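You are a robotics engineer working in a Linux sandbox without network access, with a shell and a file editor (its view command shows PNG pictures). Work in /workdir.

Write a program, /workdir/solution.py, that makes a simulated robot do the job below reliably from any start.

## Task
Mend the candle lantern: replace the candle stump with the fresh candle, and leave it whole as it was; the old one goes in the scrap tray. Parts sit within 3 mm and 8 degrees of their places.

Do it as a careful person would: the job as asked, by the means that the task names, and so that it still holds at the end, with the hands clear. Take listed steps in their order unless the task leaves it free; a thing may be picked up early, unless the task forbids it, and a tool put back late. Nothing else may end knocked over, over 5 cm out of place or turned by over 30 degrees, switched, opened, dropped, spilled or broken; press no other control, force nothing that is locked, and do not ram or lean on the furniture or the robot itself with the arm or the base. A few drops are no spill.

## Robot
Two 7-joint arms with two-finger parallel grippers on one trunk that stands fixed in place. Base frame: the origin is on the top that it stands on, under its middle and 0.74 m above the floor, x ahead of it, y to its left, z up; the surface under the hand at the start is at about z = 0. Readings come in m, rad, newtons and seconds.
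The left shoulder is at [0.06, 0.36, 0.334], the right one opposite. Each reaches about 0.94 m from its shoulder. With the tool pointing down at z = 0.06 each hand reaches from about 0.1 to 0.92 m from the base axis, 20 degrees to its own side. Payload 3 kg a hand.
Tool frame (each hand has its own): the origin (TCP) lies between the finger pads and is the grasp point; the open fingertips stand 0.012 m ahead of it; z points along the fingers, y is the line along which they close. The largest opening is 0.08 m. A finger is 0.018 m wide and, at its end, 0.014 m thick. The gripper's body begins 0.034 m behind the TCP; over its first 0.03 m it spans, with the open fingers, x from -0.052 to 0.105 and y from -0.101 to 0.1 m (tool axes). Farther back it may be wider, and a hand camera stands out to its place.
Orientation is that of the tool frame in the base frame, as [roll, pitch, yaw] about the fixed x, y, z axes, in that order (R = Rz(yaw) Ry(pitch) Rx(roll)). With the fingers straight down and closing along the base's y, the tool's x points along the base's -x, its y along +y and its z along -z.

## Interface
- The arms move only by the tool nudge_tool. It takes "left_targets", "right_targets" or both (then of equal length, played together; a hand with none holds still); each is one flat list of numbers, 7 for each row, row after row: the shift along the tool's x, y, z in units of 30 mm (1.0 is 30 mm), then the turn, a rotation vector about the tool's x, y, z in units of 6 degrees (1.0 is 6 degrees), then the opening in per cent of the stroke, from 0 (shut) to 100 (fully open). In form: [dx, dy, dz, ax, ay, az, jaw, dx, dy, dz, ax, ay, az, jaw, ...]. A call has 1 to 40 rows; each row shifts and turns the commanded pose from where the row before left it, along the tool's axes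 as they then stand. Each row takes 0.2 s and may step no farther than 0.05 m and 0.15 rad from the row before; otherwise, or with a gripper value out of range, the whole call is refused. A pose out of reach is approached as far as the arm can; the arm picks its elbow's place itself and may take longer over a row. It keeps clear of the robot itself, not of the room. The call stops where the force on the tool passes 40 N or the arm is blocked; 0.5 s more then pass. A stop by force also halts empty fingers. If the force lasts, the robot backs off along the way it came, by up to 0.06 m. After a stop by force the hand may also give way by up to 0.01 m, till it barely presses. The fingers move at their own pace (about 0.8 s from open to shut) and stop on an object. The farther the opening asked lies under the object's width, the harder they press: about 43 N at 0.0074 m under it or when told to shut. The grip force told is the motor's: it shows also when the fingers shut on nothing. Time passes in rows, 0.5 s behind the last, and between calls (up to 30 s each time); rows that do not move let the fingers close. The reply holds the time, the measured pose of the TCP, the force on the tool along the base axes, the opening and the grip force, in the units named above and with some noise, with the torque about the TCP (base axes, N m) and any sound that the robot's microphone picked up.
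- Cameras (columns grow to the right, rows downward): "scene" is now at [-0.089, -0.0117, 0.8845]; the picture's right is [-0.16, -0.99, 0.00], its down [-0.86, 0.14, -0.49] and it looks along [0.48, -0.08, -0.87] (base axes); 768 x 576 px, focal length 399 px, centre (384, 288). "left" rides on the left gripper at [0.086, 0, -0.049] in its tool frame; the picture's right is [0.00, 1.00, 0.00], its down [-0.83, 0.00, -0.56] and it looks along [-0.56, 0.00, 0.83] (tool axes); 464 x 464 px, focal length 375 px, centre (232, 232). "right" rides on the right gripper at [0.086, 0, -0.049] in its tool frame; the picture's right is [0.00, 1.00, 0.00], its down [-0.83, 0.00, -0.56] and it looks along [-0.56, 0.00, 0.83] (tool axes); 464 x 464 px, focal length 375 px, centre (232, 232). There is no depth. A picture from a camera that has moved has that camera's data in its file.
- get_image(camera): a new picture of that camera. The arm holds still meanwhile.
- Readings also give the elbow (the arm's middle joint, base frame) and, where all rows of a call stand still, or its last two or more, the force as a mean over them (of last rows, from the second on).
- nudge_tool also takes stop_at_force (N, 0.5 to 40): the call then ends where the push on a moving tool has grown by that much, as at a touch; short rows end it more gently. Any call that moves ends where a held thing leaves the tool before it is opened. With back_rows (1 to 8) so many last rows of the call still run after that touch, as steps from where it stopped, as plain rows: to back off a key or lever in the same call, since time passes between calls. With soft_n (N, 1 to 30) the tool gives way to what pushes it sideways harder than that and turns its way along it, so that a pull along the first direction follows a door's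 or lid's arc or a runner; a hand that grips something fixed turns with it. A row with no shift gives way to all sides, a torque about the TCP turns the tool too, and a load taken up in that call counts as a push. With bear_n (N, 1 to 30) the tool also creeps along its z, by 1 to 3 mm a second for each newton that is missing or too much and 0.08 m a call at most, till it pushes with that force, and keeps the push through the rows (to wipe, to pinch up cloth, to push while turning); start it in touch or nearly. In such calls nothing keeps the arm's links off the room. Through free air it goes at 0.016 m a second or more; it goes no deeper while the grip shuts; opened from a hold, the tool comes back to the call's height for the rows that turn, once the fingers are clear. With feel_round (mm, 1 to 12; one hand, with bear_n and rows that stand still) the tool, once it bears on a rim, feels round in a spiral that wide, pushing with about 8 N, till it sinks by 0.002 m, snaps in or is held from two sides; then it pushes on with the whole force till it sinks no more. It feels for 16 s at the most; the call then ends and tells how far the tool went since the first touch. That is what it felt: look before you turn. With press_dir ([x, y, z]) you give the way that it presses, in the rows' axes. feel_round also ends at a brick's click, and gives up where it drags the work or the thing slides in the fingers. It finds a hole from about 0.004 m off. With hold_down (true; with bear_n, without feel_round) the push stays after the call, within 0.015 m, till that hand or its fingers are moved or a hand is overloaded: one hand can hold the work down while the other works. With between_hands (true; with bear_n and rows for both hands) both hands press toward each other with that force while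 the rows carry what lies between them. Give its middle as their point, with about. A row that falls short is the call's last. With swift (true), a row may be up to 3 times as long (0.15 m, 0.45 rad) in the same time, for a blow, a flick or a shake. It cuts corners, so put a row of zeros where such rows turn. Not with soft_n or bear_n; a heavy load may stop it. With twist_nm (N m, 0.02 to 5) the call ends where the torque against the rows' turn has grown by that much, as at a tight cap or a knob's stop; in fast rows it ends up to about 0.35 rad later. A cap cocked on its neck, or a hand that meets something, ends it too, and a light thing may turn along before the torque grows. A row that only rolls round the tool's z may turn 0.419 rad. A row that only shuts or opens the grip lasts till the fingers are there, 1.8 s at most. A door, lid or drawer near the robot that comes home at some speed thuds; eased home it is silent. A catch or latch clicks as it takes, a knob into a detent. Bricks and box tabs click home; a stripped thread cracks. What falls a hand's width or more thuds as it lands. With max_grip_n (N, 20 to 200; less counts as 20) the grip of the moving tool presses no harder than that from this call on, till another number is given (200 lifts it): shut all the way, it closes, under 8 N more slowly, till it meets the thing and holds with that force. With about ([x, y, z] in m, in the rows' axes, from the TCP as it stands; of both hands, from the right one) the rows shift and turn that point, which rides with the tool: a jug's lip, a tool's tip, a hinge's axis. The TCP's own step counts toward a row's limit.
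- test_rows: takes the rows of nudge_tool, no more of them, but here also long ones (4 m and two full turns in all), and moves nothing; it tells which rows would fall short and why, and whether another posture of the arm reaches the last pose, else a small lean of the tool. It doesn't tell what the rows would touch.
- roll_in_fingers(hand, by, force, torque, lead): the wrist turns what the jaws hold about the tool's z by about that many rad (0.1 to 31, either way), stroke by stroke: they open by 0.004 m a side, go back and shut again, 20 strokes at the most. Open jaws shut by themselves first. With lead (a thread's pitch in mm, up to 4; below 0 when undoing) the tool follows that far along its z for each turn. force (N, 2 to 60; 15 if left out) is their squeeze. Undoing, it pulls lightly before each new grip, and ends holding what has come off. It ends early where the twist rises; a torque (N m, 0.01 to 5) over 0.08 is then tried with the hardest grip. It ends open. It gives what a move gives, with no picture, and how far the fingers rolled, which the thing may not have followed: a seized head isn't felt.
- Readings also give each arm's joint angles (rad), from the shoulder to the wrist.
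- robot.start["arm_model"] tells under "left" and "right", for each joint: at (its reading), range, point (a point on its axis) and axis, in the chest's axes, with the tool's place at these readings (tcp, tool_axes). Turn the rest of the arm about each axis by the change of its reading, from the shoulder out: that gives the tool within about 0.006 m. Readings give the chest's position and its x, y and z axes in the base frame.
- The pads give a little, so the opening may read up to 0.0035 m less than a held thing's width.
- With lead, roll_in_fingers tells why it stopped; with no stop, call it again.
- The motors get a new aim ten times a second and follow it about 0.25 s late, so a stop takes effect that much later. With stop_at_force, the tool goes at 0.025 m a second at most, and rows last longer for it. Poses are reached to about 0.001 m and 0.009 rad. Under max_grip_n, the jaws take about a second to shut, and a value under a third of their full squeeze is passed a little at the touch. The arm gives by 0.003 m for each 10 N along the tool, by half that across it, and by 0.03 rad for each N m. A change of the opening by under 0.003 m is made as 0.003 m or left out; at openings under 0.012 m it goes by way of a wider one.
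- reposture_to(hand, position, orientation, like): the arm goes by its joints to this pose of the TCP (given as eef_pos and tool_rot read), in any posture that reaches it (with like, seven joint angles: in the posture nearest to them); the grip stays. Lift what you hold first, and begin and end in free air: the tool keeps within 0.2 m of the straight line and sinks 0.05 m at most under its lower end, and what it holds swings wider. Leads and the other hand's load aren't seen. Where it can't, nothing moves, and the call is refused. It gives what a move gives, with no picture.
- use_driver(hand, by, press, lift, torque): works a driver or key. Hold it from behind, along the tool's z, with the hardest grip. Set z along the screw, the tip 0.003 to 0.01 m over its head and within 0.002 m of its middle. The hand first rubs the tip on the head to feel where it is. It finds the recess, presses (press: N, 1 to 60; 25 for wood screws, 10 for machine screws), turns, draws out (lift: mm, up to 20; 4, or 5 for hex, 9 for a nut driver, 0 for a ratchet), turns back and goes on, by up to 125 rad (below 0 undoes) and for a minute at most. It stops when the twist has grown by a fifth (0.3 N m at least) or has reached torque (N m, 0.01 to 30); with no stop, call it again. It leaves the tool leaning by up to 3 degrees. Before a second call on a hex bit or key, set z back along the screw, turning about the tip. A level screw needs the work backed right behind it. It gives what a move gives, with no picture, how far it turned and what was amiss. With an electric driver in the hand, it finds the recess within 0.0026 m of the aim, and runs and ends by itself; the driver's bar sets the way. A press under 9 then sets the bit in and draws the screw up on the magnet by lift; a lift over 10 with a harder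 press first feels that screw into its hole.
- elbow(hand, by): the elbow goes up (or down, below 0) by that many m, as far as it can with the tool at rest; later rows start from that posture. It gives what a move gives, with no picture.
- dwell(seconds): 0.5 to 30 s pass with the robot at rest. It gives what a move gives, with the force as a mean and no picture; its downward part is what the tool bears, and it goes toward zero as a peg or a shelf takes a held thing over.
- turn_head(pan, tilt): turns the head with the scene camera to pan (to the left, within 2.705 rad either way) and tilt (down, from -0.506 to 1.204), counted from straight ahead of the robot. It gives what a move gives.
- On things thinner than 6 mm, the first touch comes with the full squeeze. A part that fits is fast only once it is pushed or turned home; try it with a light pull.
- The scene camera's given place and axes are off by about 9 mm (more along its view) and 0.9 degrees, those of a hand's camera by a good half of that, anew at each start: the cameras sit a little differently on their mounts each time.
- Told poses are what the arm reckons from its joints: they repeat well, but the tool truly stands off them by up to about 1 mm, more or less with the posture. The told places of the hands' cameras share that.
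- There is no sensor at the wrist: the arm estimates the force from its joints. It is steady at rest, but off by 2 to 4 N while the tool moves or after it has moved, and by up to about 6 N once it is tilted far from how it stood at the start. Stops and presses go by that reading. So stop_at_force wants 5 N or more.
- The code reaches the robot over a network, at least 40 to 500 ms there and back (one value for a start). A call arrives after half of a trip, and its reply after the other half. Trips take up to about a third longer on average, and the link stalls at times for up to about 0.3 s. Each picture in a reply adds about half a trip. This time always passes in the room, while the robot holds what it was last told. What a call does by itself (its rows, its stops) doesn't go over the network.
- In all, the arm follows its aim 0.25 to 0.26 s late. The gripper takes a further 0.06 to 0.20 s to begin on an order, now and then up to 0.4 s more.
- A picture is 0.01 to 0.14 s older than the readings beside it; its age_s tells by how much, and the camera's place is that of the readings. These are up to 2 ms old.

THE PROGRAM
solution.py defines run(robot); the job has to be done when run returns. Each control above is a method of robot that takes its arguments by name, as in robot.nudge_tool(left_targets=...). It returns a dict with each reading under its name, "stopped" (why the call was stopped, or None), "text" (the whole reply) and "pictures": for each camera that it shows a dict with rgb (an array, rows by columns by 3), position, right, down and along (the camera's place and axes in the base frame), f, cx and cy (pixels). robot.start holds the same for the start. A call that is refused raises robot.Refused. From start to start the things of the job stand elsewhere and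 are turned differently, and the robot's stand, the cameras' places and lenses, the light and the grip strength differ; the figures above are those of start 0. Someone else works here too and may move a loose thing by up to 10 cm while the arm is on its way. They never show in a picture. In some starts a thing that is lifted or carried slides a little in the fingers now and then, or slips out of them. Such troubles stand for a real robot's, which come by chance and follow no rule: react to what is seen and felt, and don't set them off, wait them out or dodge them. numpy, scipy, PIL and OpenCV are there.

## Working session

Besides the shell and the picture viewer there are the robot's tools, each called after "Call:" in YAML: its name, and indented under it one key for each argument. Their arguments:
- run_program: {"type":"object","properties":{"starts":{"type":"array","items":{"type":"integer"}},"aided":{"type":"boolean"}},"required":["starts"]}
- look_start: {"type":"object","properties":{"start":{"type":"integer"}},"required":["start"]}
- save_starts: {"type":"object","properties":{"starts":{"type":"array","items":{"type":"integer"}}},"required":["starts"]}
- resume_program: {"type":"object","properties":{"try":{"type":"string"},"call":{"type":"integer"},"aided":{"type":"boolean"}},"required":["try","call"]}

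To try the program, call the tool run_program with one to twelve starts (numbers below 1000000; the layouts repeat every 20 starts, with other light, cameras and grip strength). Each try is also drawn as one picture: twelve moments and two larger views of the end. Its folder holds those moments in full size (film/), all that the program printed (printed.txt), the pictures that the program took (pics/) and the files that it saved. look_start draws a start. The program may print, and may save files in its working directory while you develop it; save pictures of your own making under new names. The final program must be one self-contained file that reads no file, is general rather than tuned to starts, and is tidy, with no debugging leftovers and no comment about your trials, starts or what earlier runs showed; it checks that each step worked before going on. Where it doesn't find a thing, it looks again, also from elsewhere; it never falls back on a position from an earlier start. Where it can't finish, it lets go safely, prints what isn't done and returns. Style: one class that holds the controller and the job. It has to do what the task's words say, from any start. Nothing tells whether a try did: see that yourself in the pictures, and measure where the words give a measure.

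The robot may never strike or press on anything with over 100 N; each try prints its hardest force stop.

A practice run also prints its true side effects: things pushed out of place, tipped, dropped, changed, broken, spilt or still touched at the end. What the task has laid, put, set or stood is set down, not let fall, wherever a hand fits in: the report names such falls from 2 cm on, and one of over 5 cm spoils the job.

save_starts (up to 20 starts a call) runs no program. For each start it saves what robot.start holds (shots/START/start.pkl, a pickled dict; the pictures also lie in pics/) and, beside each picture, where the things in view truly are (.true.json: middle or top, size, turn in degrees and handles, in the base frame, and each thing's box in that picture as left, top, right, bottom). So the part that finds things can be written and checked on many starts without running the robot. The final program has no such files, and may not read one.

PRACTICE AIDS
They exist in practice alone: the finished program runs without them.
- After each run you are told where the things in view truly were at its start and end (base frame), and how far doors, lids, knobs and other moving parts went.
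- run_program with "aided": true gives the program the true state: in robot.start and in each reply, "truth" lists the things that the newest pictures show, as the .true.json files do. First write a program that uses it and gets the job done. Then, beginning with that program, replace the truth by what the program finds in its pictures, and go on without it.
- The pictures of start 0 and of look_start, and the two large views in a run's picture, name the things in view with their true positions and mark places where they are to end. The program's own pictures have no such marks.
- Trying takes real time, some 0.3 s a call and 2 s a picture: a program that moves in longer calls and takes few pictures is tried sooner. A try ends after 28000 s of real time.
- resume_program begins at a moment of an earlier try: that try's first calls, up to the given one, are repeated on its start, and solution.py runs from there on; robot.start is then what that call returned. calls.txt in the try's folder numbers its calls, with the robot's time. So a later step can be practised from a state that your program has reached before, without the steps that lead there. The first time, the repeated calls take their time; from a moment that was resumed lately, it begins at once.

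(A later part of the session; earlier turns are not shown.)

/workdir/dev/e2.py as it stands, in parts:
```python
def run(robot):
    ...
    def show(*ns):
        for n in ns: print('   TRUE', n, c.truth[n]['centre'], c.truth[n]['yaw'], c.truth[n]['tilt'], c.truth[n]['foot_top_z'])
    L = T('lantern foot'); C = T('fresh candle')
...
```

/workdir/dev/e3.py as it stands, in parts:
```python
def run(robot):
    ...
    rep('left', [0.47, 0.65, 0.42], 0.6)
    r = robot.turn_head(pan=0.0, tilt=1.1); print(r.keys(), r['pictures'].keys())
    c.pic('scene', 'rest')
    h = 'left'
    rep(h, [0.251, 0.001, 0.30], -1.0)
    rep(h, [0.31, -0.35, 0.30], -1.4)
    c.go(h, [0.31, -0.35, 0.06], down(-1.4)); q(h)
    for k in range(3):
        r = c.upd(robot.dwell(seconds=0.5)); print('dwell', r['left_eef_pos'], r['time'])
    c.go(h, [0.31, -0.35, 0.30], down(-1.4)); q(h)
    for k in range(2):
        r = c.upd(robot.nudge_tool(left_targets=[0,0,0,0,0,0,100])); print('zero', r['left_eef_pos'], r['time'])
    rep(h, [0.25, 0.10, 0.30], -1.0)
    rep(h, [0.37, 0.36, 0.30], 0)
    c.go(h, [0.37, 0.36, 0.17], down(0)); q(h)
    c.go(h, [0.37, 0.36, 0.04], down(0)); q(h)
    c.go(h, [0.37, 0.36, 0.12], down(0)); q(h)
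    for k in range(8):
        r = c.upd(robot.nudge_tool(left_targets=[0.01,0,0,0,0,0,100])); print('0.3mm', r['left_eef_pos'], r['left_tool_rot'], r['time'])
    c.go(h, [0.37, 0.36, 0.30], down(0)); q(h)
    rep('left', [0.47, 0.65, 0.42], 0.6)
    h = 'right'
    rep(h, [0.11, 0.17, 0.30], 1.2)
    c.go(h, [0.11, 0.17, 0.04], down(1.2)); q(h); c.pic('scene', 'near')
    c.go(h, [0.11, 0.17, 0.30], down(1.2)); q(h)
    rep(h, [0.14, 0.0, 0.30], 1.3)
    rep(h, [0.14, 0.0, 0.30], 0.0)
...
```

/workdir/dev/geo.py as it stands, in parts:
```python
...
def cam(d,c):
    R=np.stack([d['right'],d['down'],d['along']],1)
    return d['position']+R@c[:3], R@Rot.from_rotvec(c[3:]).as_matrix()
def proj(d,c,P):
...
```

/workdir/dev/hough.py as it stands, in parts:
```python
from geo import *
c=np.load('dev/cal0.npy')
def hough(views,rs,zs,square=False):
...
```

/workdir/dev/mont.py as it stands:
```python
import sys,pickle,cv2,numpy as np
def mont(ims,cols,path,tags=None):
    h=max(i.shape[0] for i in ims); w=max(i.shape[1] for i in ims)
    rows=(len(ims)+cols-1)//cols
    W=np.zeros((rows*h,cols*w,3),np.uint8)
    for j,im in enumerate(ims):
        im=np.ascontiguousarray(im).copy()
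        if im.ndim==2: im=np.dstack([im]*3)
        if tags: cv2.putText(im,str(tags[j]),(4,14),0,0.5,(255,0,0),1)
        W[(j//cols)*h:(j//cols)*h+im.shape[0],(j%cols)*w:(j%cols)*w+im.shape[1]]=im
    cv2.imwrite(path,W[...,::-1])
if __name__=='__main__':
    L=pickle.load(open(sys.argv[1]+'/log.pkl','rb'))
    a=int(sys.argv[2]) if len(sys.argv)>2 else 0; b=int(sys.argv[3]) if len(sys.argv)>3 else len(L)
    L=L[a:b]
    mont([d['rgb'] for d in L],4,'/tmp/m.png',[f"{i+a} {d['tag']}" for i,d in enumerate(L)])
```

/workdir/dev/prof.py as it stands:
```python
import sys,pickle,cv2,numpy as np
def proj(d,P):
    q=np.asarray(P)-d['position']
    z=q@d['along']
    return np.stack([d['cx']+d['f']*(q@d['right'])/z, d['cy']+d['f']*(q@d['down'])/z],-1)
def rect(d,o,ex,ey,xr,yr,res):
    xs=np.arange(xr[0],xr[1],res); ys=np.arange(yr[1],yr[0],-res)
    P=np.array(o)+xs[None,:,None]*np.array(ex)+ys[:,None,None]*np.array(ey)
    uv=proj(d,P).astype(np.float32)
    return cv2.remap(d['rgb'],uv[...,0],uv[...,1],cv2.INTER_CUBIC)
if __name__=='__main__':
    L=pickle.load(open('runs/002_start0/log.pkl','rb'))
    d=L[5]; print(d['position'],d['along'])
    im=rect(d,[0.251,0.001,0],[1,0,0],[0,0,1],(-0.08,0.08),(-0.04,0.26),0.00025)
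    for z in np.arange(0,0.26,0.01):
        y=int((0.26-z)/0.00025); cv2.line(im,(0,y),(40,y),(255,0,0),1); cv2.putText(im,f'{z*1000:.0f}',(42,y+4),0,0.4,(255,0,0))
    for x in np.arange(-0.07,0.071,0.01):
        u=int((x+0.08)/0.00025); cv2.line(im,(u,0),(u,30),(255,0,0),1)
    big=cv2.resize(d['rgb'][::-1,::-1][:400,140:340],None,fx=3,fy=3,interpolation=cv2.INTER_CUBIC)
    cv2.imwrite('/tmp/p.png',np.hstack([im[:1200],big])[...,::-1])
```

View /tmp/m.png

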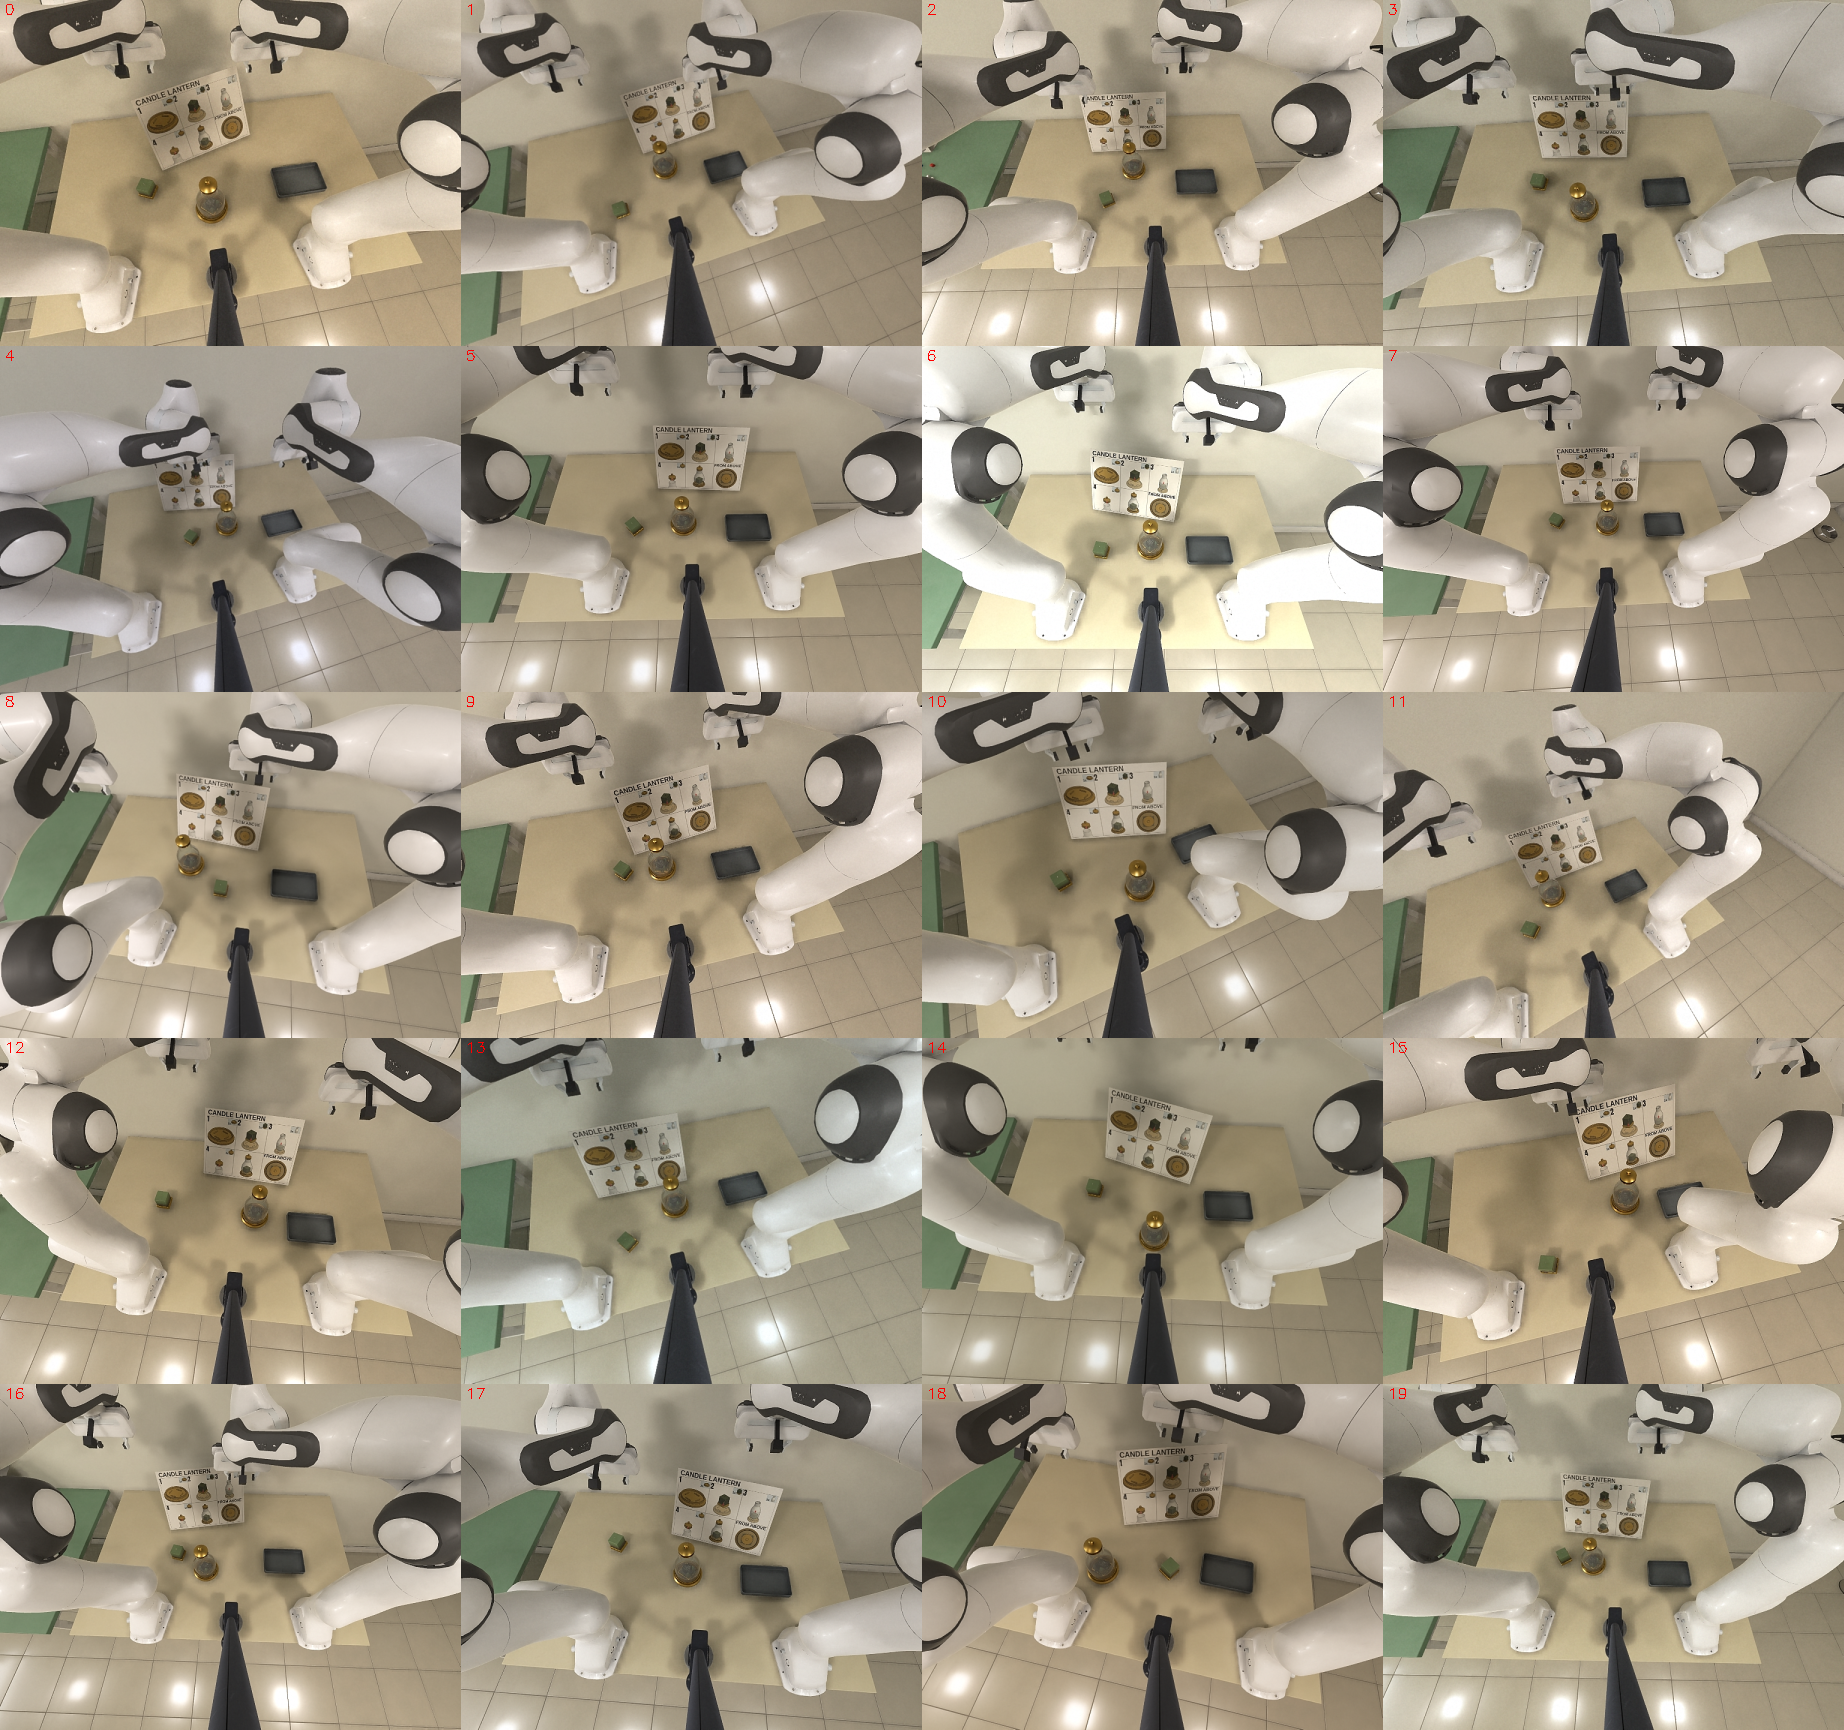

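```bash
mkdir -p /workdir/src; cd /workdir; cat > /tmp/leaf.py <<'E'
import json,pickle,sys,cv2,numpy as np
sys.path.insert(0,'dev')
from mont import mont
from prof import proj
ims=[]
for s,c in ((0,'scene'),(10,'scene'),(17,'scene'),(0,'left'),(2,'left'),(3,'right'),(17,'left'),(13,'left'),(10,'left')):
    T={t['name']:t for t in json.load(open(f'shots/{s}/pics/000_scene.true.json'))['things']}
    d=pickle.load(open(f'shots/{s}/start.pkl','rb'))['pictures'][c]
    t=T['leaflet']; a=np.radians(t['yaw']); R=np.array([[np.cos(a),-np.sin(a),0],[np.sin(a),np.cos(a),0],[0,0,1]])
    im=d['rgb'].copy()
    for x in (-.21,.21):
        for y,z in ((-.0965,0),(.0965,0),(0,.265),(.05,.265),(.0965,.265)):
            u=proj(d,R@[x,y,z]+[*t['centre'][:2],0]); cv2.circle(im,tuple(int(v) for v in u),3,(255,0,0) if y<=0 else (0,0,255),-1)
    ims.append(im[:464,100:564] if c=='scene' else im)
L=pickle.load(open('runs/003_start0/log.pkl','rb'))
for i in (28,13,24):
    d=L[i]; t=d['truth']['leaflet']; a=np.radians(t['yaw']); R=np.array([[np.cos(a),-np.sin(a),0],[np.sin(a),np.cos(a),0],[0,0,1]])
    im=d['rgb'].copy()
    for x in (-.21,.21):
        for y,z in ((-.0965,0),(.0965,0),(0,.265),(.05,.265),(.0965,.265)):
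            u=proj(d,R@[x,y,z]+[*t['centre'][:2],0]); cv2.circle(im,tuple(int(v) for v in u),3,(255,0,0) if y<=0 else (0,0,255),-1)
    ims.append(im)
mont(ims,4,'/tmp/m.png')
E
python3 /tmp/leaf.py
```

```text
(no output)
```

View /tmp/m.png

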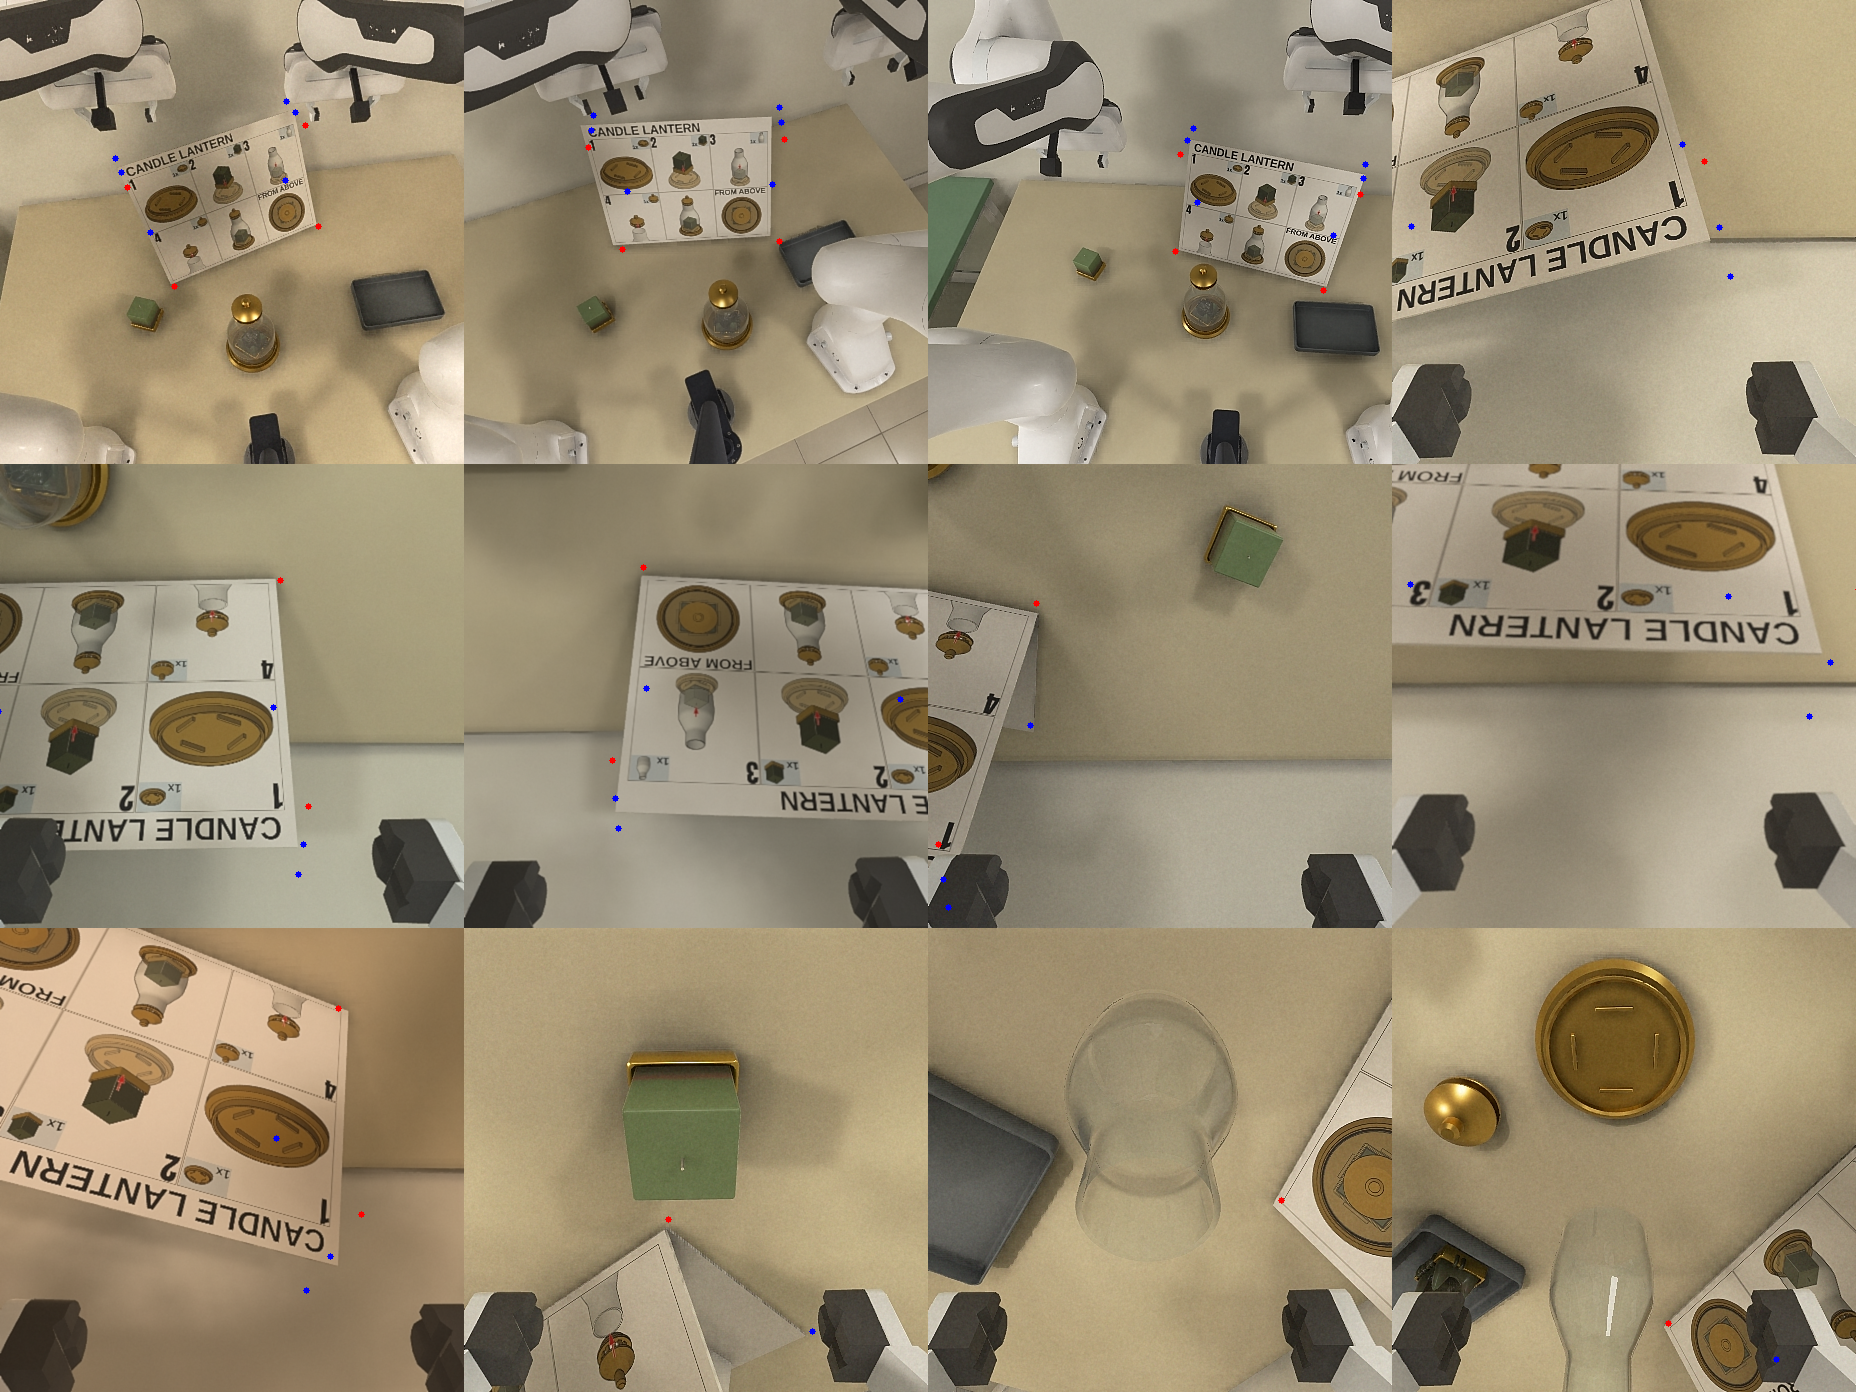

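```bash
cd /workdir; cat > src/a_head.py <<'E'
"""Mend the candle lantern: cap and chimney off, stump to the scrap tray, fresh candle in, all back on.

Things are found by fitting the outlines of their shapes to the pictures. Poses are 4 x 4 matrices in
the base frame. A thing's origin is the middle of its underside. A hand's pose has its origin at the
TCP, with z up and x the way its camera looks.
"""
import cv2
import numpy as np
from scipy.optimize import least_squares
from scipy.spatial.transform import Rotation

# Each shape is a list of convex pieces: material, corner radius, and rings of (half width, height)
# or (half length, half width, offset in y, height), all in mm.
ROUND = 1000
PAN = ("brass", 2.5, [(29, 0), (29, 17)])
SHAPES = {
    "foot": [("brass", ROUND, [(62, 0), (62, 11), (57, 16)]), ("brass", ROUND, [(53.5, 16), (53.5, 25)])],
    "chimney": [("glass", ROUND, [(48, 0), (48, 10), (51, 35), (52, 55), (50, 82), (27, 136)]),
                ("glass", ROUND, [(27, 136), (27, 175)])],
    "cap": [("brass", ROUND, [(22, 0), (22, 21)]), ("brass", ROUND, [(29, 8), (29, 11)]),
            ("brass", ROUND, [(29, 21), (29, 23), (18, 31), (5, 35)]),
            ("brass", ROUND, [(5, 35), (8, 39), (8, 48), (5, 52)])],
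    "candle": [PAN, ("wax", 1, [(25.3, 17), (25.3, 64)])],
    "stump": [PAN, ("wax", 3, [(25.3, 17), (25.3, 36)])],
    "tray": [("steel", 12, [(100, 65, 0, 0), (100, 65, 0, 26)])],
    "leaflet": [("paper", 1, [(210, 96, 0, 0), (210, 2, 57, 265)])],
    "finger": [("rubber", 1, [(11, 17, 0, -13), (11, 17, 0, 25)])],
    "mast": [("steel", ROUND, [(50, 0), (35, 60), (35, 500)]), ("steel", 1, [(45, 30, 0, 0), (45, 30, 0, 60)])],
    "arm base": [("paper", ROUND, [(95, 0), (75, 140), (85, 400)])],
}
# Rows: yellowness, greenness and brightness, from the logarithms of red, green and blue.
TONES = np.array([[0.5, 0.5, -1], [-1, 1, 0], [1 / 3, 1 / 3, 1 / 3]], np.float32)
# Weights on these tones that make a material stand out from the table by about 1.
CONTRAST = {"brass": (2.5, 0, 0), "wax": (0, 5, 0), "steel": (-2, 0, -0.4), "paper": (-10, 0, 0),
            "glass": (-12, 12, 0), "rubber": (0, 0, -1)}

SHOULDER = {"left": np.array([0.06, 0.36]), "right": np.array([0.06, -0.36])}
SIDE = {"left": 1, "right": -1}
DOWN = np.diag([-1.0, 1.0, -1.0, 1.0])  # between a hand's pose and its tool frame


def motion(vectors):
    """Poses from rows of a shift and a rotation vector."""
    vectors = np.asarray(vectors, float)
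    poses = np.zeros(vectors.shape[:-1] + (4, 4))
    poses[..., :3, :3] = Rotation.from_rotvec(vectors[..., 3:]).as_matrix()
    poses[..., :3, 3] = vectors[..., :3]
    poses[..., 3, 3] = 1
    return poses


def between(first, second):
    """Shift and rotation vector from one pose to another, in the axes of the first."""
    step = np.linalg.inv(first) @ second
    return np.r_[step[:3, 3], Rotation.from_matrix(step[:3, :3]).as_rotvec()]


def upright(x, y, z, yaw=0.0):
    return motion([x, y, z, 0, 0, yaw])


def yaw_of(pose):
    return np.arctan2(pose[1, 0], pose[0, 0])


def apply(pose, points):
    return points @ pose[:3, :3].T + pose[:3, 3]


def wrap(angle, period=2 * np.pi):
    return (angle + period / 2) % period - period / 2


def grid(*axes):
    return np.stack(np.meshgrid(*axes, indexing="ij"), -1).reshape(-1, len(axes))


E
cat > src/b_vision.py <<'E'
class LanternMender:
    def __init__(self, robot):
        self.robot = robot
        self.pieces = {name: [(material, self.rings(corner, rings)) for material, corner, rings in shape]
                       for name, shape in SHAPES.items()}
        self.mount = {camera: np.eye(4) for camera in ("scene", "left", "right")}
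        self.at = {}
        self.seated = []

    # ------------------------------------------------------------------ shapes and pictures

    @staticmethod
    def rings(corner, sizes):
        """Points round each ring of a piece: rectangles with rounded corners, or circles."""
        angles = np.arange(96) * np.pi / 48
        square = np.c_[np.cos(angles), np.sin(angles)]
        square /= np.abs(square).max(1, keepdims=True)
        rings = []
        for size in sizes:
            *half, offset, z = size if len(size) == 4 else (size[0], size[0], 0, size[1])
            radius = min(corner, *half)
            core = np.clip(square * half, radius - np.array(half), np.array(half) - radius)
            out = square * half - core
            ring = core + radius * out / np.linalg.norm(out, axis=1, keepdims=True)
            rings.append(np.c_[ring + [0, offset], np.full(len(ring), z)])
        return np.array(rings) / 1000

    def develop(self, camera, picture):
        pose = np.eye(4)
        pose[:3] = np.stack([picture[key] for key in ("right", "down", "along", "position")], 1)
        light = np.log(cv2.GaussianBlur(picture["rgb"].astype(np.float32), (0, 0), 0.7) + 8)
        return {"camera": camera, "pose": pose, "f": picture["f"], "tones": light @ TONES.T,
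                "centre": np.array([picture["cx"], picture["cy"]]) - 0.5, "fingers": []}

    def project(self, view, points, mount=None):
        eye = view["pose"] @ (self.mount[view["camera"]] if mount is None else mount)
        seen = (points - eye[:3, 3]) @ eye[:3, :3]
        return view["centre"] + view["f"] * seen[..., :2] / np.maximum(seen[..., 2:], 0.02)

    def family(self, name):
        """The thing itself and what sits on it."""
        return [name] + (self.seated if name == "foot" else [])

    def unhidden(self, view, name):
        """The picture's tones, blanked where the fingers or other opaque things are."""
        others = [(other, pose) for other, pose in self.at.items()
                  if other not in self.family(name) + ["chimney"] and not self.bears(other, name)]
        hidden = np.zeros(view["tones"].shape[:2], np.uint8)
        for other, pose in others + [("finger", pose) for pose in view["fingers"]]:
            for _, rings in self.pieces[other]:
                pixels = self.project(view, apply(pose, rings.reshape(-1, 3)))
                cv2.fillConvexPoly(hidden, cv2.convexHull(pixels.astype(np.int32)), 1)
        tones = view["tones"].copy()
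        tones[cv2.dilate(hidden, np.ones((5, 5), np.uint8)) > 0] = np.nan
        return tones

    def bears(self, other, name):
        return False

    def outline(self, view, name, pose, spacing):
        """Points of a thing's outline in its own frame, their outward normals and their contrasts."""
        pieces = [(material, apply(np.linalg.inv(self.at[name]) @ self.at[part], rings.reshape(-1, 3)))
                  for part in self.family(name) if part == name or part != "chimney"
                  for material, rings in self.pieces[part]]
        hulls = []
        for _, vertices in pieces:
            pixels = self.project(view, apply(pose, vertices))
            order = cv2.convexHull(pixels.astype(np.float32), returnPoints=False)[:, 0]
            order = np.r_[order, order[0]]
            sides = np.diff(pixels[order], axis=0)
            lengths = np.hypot(*sides.T) + 1e-9
            normals = sides[:, ::-1] * [1, -1] / lengths[:, None]
            hulls.append((vertices[order], np.r_[0, np.cumsum(lengths)], normals,
                          (pixels[order[1:]] * normals).sum(1)))
        parts = []
        for (material, _), hull in zip(pieces, hulls):
            corners, run, normals, _ = hull
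            marks = np.arange(0, run[-1], max(spacing, run[-1] / 500))
            points = np.stack([np.interp(marks, run, axis) for axis in corners.T], 1)
            pixels = self.project(view, apply(pose, points))
            keep = np.ones(len(marks), bool)
            for other in hulls:
                if other is not hull:
                    keep &= (pixels @ other[2].T - other[3]).max(1) > 0
            parts.append(np.c_[points, normals[np.searchsorted(run, marks, "right") - 1],
                               np.tile(CONTRAST[material], (len(marks), 1))][keep])
        return np.split(np.vstack(parts), [3, 5], axis=1)

    @staticmethod
    def sample(image, pixels):
        pixels = pixels.astype(np.float32)
        return cv2.remap(image, pixels[..., 0], pixels[..., 1], cv2.INTER_LINEAR, borderValue=(np.nan,) * 3)

    def edges(self, view, tones, name, pose, reach):
        """Pair outline points with edges up to `reach` pixels off; also count the points in sight."""
        points, normals, contrast = self.outline(view, name, pose, 3)
        pixels = self.project(view, apply(pose, points))
        offsets = np.arange(-reach - 2, reach + 2.1, 0.5)
        across = self.sample(tones, pixels[:, None] + offsets[:, None] * normals[:, None])
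        cue = (across * contrast[:, None]).sum(2)
        slope = cue[:, 2:-6] - cue[:, 6:-2]
        offsets = offsets[4:-4]
        in_sight = np.isfinite(slope[:, len(offsets) // 2])
        slope = np.nan_to_num(slope).clip(0)
        peak = (np.minimum(slope, 0.6 + 0.1 * slope) * np.exp(-0.5 * (offsets / reach) ** 2)).argmax(1)
        near = slope ** 2 * (np.abs(offsets - offsets[peak, None]) <= 1.5) + 1e-12
        offset = near @ offsets / near.sum(1)
        good = in_sight & (slope[np.arange(len(peak)), peak] > 0.2)
        found = (pixels + offset[:, None] * normals)[good]
        return (view, points[good], normals[good], found), offset[good], in_sight.sum()

    def misfit(self, match, pose, mount=None):
        view, points, normals, found = match
        return ((self.project(view, apply(pose, points), mount) - found) * normals).sum(1)

    def fit(self, view, tones, name, pose, freedom):
        """Draw a pose to the edges, along its free axes; also give the share of the outline that fits."""
        free = np.diag(freedom)[np.array(freedom) > 0]
        for reach in (8, 5, 3, 3):
            match, _, _ = self.edges(view, tones, name, pose, reach)
            step = least_squares(lambda x: np.r_[self.misfit(match, pose @ motion(x @ free)), x],
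                                 np.zeros(len(free)), loss="soft_l1", f_scale=0.5, max_nfev=12).x
            pose = pose @ motion(step @ free)
        _, offsets, in_sight = self.edges(view, tones, name, pose, 3)
        return pose, np.sum(np.abs(offsets) < 1.5) / (in_sight + 10)

    def search(self, view, tones, name, anchors, shifts, freedom):
        """The best fit among the anchor poses, each shifted in all the given ways."""
        leads = []
        for anchor in anchors:
            points, normals, contrast = self.outline(view, name, anchor, 5)
            pick = slice(None, None, len(points) // 80 + 1)
            pixels = self.project(view, apply(anchor, points[pick]) + shifts[:, None])
            width = np.clip(np.median(np.linalg.norm(pixels[1] - pixels[0], axis=1)), 2, 8) * normals[pick]
            step = ((self.sample(tones, pixels - width) - self.sample(tones, pixels + width)) * contrast[pick]).sum(2)
            score = np.nansum(step.clip(-0.3, 0.7), 1) / (np.isfinite(step).sum(1) + 0.3 * step.shape[1])
            leads.append((score.max(), upright(*shifts[score.argmax()]) @ anchor))
        leads.sort(key=lambda lead: -lead[0])
        return max((self.fit(view, tones, name, pose, freedom) for _, pose in leads[:4]), key=lambda fit: fit[1])

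    def scan(self, view, name, centre, radius, z, yaws):
        """Search a square of the table for a thing that stands upright."""
        distance = np.linalg.norm(view["pose"][:3, 3] - [*centre, z])
        tile = np.arange(-8, 9) * min(distance * 0.007, 0.005)
        count = int(np.ceil(radius / np.ptp(tile) - 0.5))
        tiles = np.arange(-count, count + 1) * np.ptp(tile)
        anchors = [upright(centre[0] + x, centre[1] + y, z, yaw) for x, y, yaw in grid(tiles, tiles, yaws)]
        return self.search(view, self.unhidden(view, name), name, anchors, grid(tile, tile, [0]),
                           (0.01, 0.01, 0, 0, 0, 0.2 * (len(yaws) > 1)))

    def seat_yaw(self, view):
        """The foot's yaw, from the straight edges of its ribs or of the pan that sits between them."""
        foot = self.at["foot"]
        filled = "stump" in self.seated or "candle" in self.seated
        lines = grid([0.027, 0.029] if filled else [0.0305, 0.033],
                     np.linspace(-1, 1, 25) * (0.024 if filled else 0.013), [0.033 if filled else 0.020])
        yaws = np.radians(np.arange(0, 360, 0.5))
        points = np.array([apply(foot @ upright(0, 0, 0, yaw), lines) for yaw in yaws])
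        pixels = self.project(view, points).reshape(len(yaws), 2, -1, 2)
        along = pixels[:, :, -1:] - pixels[:, :, :1]
        normals = along[..., ::-1] * [1, -1] / np.linalg.norm(along, axis=-1, keepdims=True)
        light = np.ascontiguousarray(self.unhidden(view, "foot")[..., 2])
        sides = [self.sample(light, (pixels + sign * normals).reshape(len(yaws), -1, 2)) for sign in (-1, 1)]
        step = np.nan_to_num(np.sqrt(np.abs(sides[0] - sides[1])))
        score = step.mean(1).reshape(4, -1).mean(0)
        peak = wrap(yaws[:len(score)] - yaws[score.argmax()], np.pi / 2)
        weight = (score - 0.5 * (score.max() + np.median(score))).clip(0) * (np.abs(peak) < 0.1)
        turn = wrap(yaws[score.argmax()] + peak @ weight / weight.sum(), np.pi / 2)
        return yaw_of(foot) + turn, score.max() / np.median(score)
E
cat > /tmp/t1.py <<'E'
import sys,json,pickle,time
sys.path.insert(0,'dev')
exec(open('src/a_head.py').read()+open('src/b_vision.py').read())
np.set_printoptions(precision=4, suppress=True, linewidth=200)
NM={'foot':'lantern foot','candle':'fresh candle','tray':'scrap tray','leaflet':'leaflet','cap':'smoke cap','chimney':'glass chimney','stump':'candle stump'}
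for s in range(20):
    T={t['name']:t for t in json.load(open(f'shots/{s}/pics/000_scene.true.json'))['things']}
    st=pickle.load(open(f'shots/{s}/start.pkl','rb'))
    m=LanternMender(None); v=m.develop('scene',st['pictures']['scene'])
    out=[]; t0=time.time()
    for name,yaws in (('foot',[0]),('leaflet',np.radians(np.arange(-125,-54,7))),('tray',np.radians(np.arange(0,180,15))),('candle',np.radians(np.arange(0,90,15)))):
        m.at[name]=np.eye(4)
        if name=='foot': m.seated=['cap']; m.at['cap']=upright(0,0,0.183)
        p,sup=m.scan(v,name,(0.55,0) if name=='leaflet' else (0.35,0),0.3 if name=='leaflet' else 0.5,0,yaws)
        if name=='foot': m.at['cap']=p@m.at['cap']
        m.at[name]=p
        t=T.get(NM[name])
        if t: out.append(f"{name} {np.round((p[:2,3]-t.get('centre',t.get('top'))[:2])*1000)} {np.degrees(wrap(yaw_of(p)-np.radians(t['yaw']),np.pi/2)):.0f} s={sup:.2f}")
        else: out.append(f'{name} ? {p[:2,3]} {sup:.2f}')
    print(s,' | '.join(out),round(time.time()-t0,1))
E
python3 /tmp/t1.py
```

```text
0 foot [3. 3.] 43 s=0.69 | leaflet [4. 5.] -1 s=0.77 | tray [5. 2.] 0 s=0.89 | candle [3. 7.] 0 s=0.80 4.7
1 foot [-7. -5.] -29 s=0.54 | leaflet [-12.  -6.] -0 s=0.52 | tray [-12.  -3.] -3 s=0.51 | candle [-5. -8.] 1 s=0.71 4.1
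2 foot [  2. -18.] 7 s=0.63 | leaflet [ -0. -20.] 1 s=0.80 | tray [ -1. -25.] 0 s=0.87 | candle [ -2. -18.] -0 s=0.76 4.0
3 foot [17. 10.] 18 s=0.72 | leaflet [22. 19.] 2 s=0.63 | tray [29.  7.] 1 s=0.89 | candle [13. 13.] 5 s=0.78 4.2
4 foot [  6. -12.] 42 s=0.67 | leaflet [  9. -17.] -1 s=0.53 | tray [  3. -14.] -1 s=0.86 | candle [ 6. -9.] 1 s=0.74 3.7
5 foot [10. -5.] 8 s=0.69 | leaflet [ 9. -4.] 0 s=0.60 | tray [12. -4.] 0 s=0.84 | candle [ 7. -8.] 1 s=0.75 4.0
6 foot [0. 4.] -40 s=0.69 | leaflet [-6.  4.] -1 s=0.83 | tray [-2.  5.] -0 s=0.89 | candle [-3.  5.] 0 s=0.77 4.1
7 foot [24. 21.] 12 s=0.65 | leaflet [28. 19.] -1 s=0.58 | tray [24. 20.] 0 s=0.87 | candle [24. 26.] 1 s=0.74 3.7
8 foot [ -7. -12.] 7 s=0.62 | leaflet [-7. -9.] 1 s=0.60 | tray [  2. -10.] 0 s=0.74 | candle [ -5. -13.] 2 s=0.77 4.3
9 foot [23.  1.] 13 s=0.68 | leaflet [ 31. -12.] -0 s=0.63 | tray [19. -7.] -0 s=0.88 | candle [22.  6.] -1 s=0.77 4.5
10 foot [19. 13.] 24 s=0.61 | leaflet [17. 18.] 1 s=0.72 | tray [21. 14.] 0 s=0.48 | candle [16. 16.] 2 s=0.80 4.9
11 foot [11. -9.] 19 s=0.64 | leaflet [ 10. -10.] -0 s=0.63 | tray [ 12. -10.] 0 s=0.87 | candle [ 8. -9.] -1 s=0.78 4.4
12 foot [-20.   0.] 8 s=0.63 | leaflet ? [ 0.6181 -0.0224] 0.44 | tray [ 15. -24.] -0 s=0.37 | candle [-19.  -9.] 6 s=0.60 4.7
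13 foot [-1. -9.] 3 s=0.61 | leaflet [ -4. -10.] 0 s=0.70 | tray [ -5. -13.] -1 s=0.88 | candle [-3. -7.] -0 s=0.79 4.4
14 foot [-15.   1.] -6 s=0.73 | leaflet ? [0.551 0.013] 0.81 | tray [-22.   1.] -1 s=0.81 | candle [-14.  -2.] 1 s=0.74 4.7
15 foot [-10.   7.] 25 s=0.67 | leaflet [-18.   7.] 0 s=0.52 | tray ? [ 0.2442 -0.4009] 0.46 | candle [-6. 11.] -1 s=0.80 4.9
16 foot [2. 6.] 24 s=0.64 | leaflet [2. 8.] 1 s=0.68 | tray [2. 5.] 0 s=0.88 | candle [-1.  7.] 0 s=0.75 4.0
17 foot [ 5. -7.] 32 s=0.69 | leaflet [ 3. -6.] 1 s=0.74 | tray [10. -9.] 1 s=0.90 | candle [ -2. -10.] -2 s=0.76 4.6
18 foot [-9. 13.] 19 s=0.68 | leaflet [-11.  13.] -0 s=0.68 | tray [-10.  14.] -0 s=0.76 | candle [-11.  12.] 0 s=0.80 5.0
19 foot [ 0. -5.] 42 s=0.65 | leaflet [-6. -6.] -1 s=0.76 | tray [-3. -3.] -0 s=0.82 | candle [-1. -5.] -0 s=0.71 4.3
```

```bash
cd /workdir; cat > /tmp/t2.py <<'E'
import sys,json,pickle,time
sys.path.insert(0,'dev')
from mont import mont
exec(open('src/a_head.py').read()+open('src/b_vision.py').read())
np.set_printoptions(precision=4, suppress=True, linewidth=200)
NM={'foot':'lantern foot','candle':'fresh candle','tray':'scrap tray','leaflet':'leaflet','cap':'smoke cap','chimney':'glass chimney','stump':'candle stump'}
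L=pickle.load(open('runs/003_start0/log.pkl','rb'))
def tp(t):
    if 'top' in t: return upright(*t['top'][:2],0,np.radians(t['yaw']))
    return upright(*t['centre'][:2],t['foot_top_z'][0],np.radians(t['yaw']))
ims=[];tags=[]
for i,name in [(0,'foot'),(0,'cap'),(1,'cap'),(3,'foot'),(6,'cap'),(7,'foot'),(7,'chimney'),(8,'foot'),(10,'foot'),(10,'chimney'),(11,'chimney'),(12,'chimney'),(13,'chimney'),(14,'chimney'),(24,'chimney'),(14,'foot'),(15,'foot'),(16,'foot'),(18,'foot'),(20,'foot'),(21,'tray'),(23,'tray'),(23,'stump'),(24,'foot'),(25,'foot'),(27,'foot'),(28,'candle'),(29,'candle'),(31,'candle'),(35,'foot')]:
    d=L[i]; m=LanternMender(None); m.mount['left']=motion(np.load('dev/cal0.npy')); v=m.develop('left',d)
    H=np.eye(4); H[:3,:3]=Rotation.from_euler('xyz',d['read']['left_tool_rot']).as_matrix(); H[:3,3]=d['read']['left_eef_pos']; H=H@DOWN
    g=d['read']['left_finger_gap']; v['fingers']=[H@upright(0,s*(g/2+0.016),0) for s in (-1,1)]
    m.at={k:tp(d['truth'][n]) for k,n in NM.items() if n in d['truth']}
    if i==27: m.at['foot']=tp(L[35]['truth']['lantern foot'])
    f=m.at['foot']
    m.seated=[k for k,z in (('stump',.016),('chimney',.016),('cap',.183)) if np.linalg.norm((m.at[k]-f)[:3,3]-[0,0,z])<0.005]
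    if name!='foot' and name in m.seated: m.at.pop('foot'); m.at.pop('stump')
    T=m.at[name]; t0=time.time()
    yaws=np.radians(np.arange(0,90,15)) if name in('candle','stump') else [yaw_of(T)] if name!='tray' else yaw_of(T)+np.array([-.1,0,.1])
    p,sup=m.scan(v,name,T[:2,3]+[0.03,-0.04],0.12,T[2,3],yaws)
    dt=time.time()-t0
    ex=''
    if name=='foot':
        old=m.at['foot']
        for k in m.family('foot'): m.at[k]=p@np.linalg.inv(old)@m.at[k]
        y,c=m.seat_yaw(v); ex=f'yaw {np.degrees(wrap(y-yaw_of(T),np.pi/2)):.1f} conf {c:.2f}'
    print(i,d['tag'],name,(p-T)[:3,3]*1000,f'{np.degrees(wrap(yaw_of(p)-yaw_of(T),np.pi/2)):.1f} s={sup:.2f} dt={dt:.1f}',ex)
    tones=m.unhidden(v,name)
    im=d['rgb'].copy(); im[np.isnan(tones[...,0])]//=2
    pts,n,c=m.outline(v,name,p,4)
    for u in m.project(v,apply(p,pts)):
        if (u>=0).all() and (u<463).all(): im[int(u[1]+.5),int(u[0]+.5)]=(255,0,0)
    for u in m.edges(v,tones,name,p,3)[0][3]:
        if (u>=0).all() and (u<463).all(): im[int(u[1]+.5),int(u[0]+.5)]=(0,0,255)
    if name=='chimney':
        cue=v['tones']@np.array(CONTRAST['glass'],np.float32); cue-=np.median(cue[:60]); ims+=[im,(cue*70+100).clip(0,255).astype(np.uint8)]
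mont(ims,4,'/tmp/m.png')
E
python3 /tmp/t2.py
```

```text
0 lantern foot [ 0.259  -0.3622  0.    ] 0.0 s=0.76 dt=0.2 yaw 1.2 conf 1.51
0 lantern cap [ 0.4829 -0.7855  0.    ] 0.0 s=0.85 dt=0.3 
1 cap open cap [0.0366 0.1496 0.    ] 0.0 s=0.84 dt=0.4 
3 cap up foot [ 0.1676 -0.5456  0.    ] 0.0 s=0.52 dt=0.1 yaw 1.5 conf 1.56
6 cap parked cap [0.4531 0.1564 0.    ] 0.0 s=0.88 dt=0.3 
7 chimney foot [ 0.1755 -0.5932  0.    ] 0.0 s=0.52 dt=0.1 yaw 1.6 conf 1.57
7 chimney chimney [-0.2221  0.3564  0.    ] 0.0 s=0.77 dt=0.1 
8 chim open foot [ 0.1511 -0.5804  0.    ] 0.0 s=0.54 dt=0.2 yaw 0.7 conf 1.61
10 chim up foot [ 0.1032 -0.0423  0.    ] 0.0 s=0.75 dt=0.1 yaw 1.1 conf 1.30
10 chim up chimney [ 0.9851 -1.0332  0.    ] 0.0 s=0.70 dt=0.2 
11 chim carried chimney [-0.5433 -0.8604  0.    ] 0.0 s=0.53 dt=0.2 
12 chim down chimney [ 0.4579 -1.3423  0.    ] 0.0 s=0.55 dt=0.2 
13 chim parked chimney [ 0.2076 -0.4285  0.    ] 0.0 s=0.56 dt=0.1 
14 stump high chimney [ 2.067  -0.3027  0.    ] 0.0 s=0.64 dt=0.1 
24 foot chimney [ 2.1195 -0.0087  0.    ] 0.0 s=0.68 dt=0.1 
14 stump high foot [ 0.2565 -0.2447  0.    ] 0.0 s=0.95 dt=0.1 yaw 0.8 conf 1.56
15 stump foot [ 0.3279 -0.5001  0.    ] 0.0 s=0.68 dt=0.3 yaw -0.8 conf 1.46
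16 stump foot [-0.0158 -0.744   0.    ] 0.0 s=0.65 dt=0.3 yaw 1.0 conf 1.45Traceback (most recent call last):
  File "/tmp/t2.py", line 23, in <module>
    p,sup=m.scan(v,name,T[:2,3]+[0.03,-0.04],0.12,T[2,3],yaws)
          ~~~~~~^^^^^^^^^^^^^^^^^^^^^^^^^^^^^^^^^^^^^^^^^^^^^^
  File "<string>", line 225, in scan
  File "<string>", line 208, in search
  File "<string>", line 162, in outline
IndexError: index 96 is out of bounds for axis 0 with size 96
```

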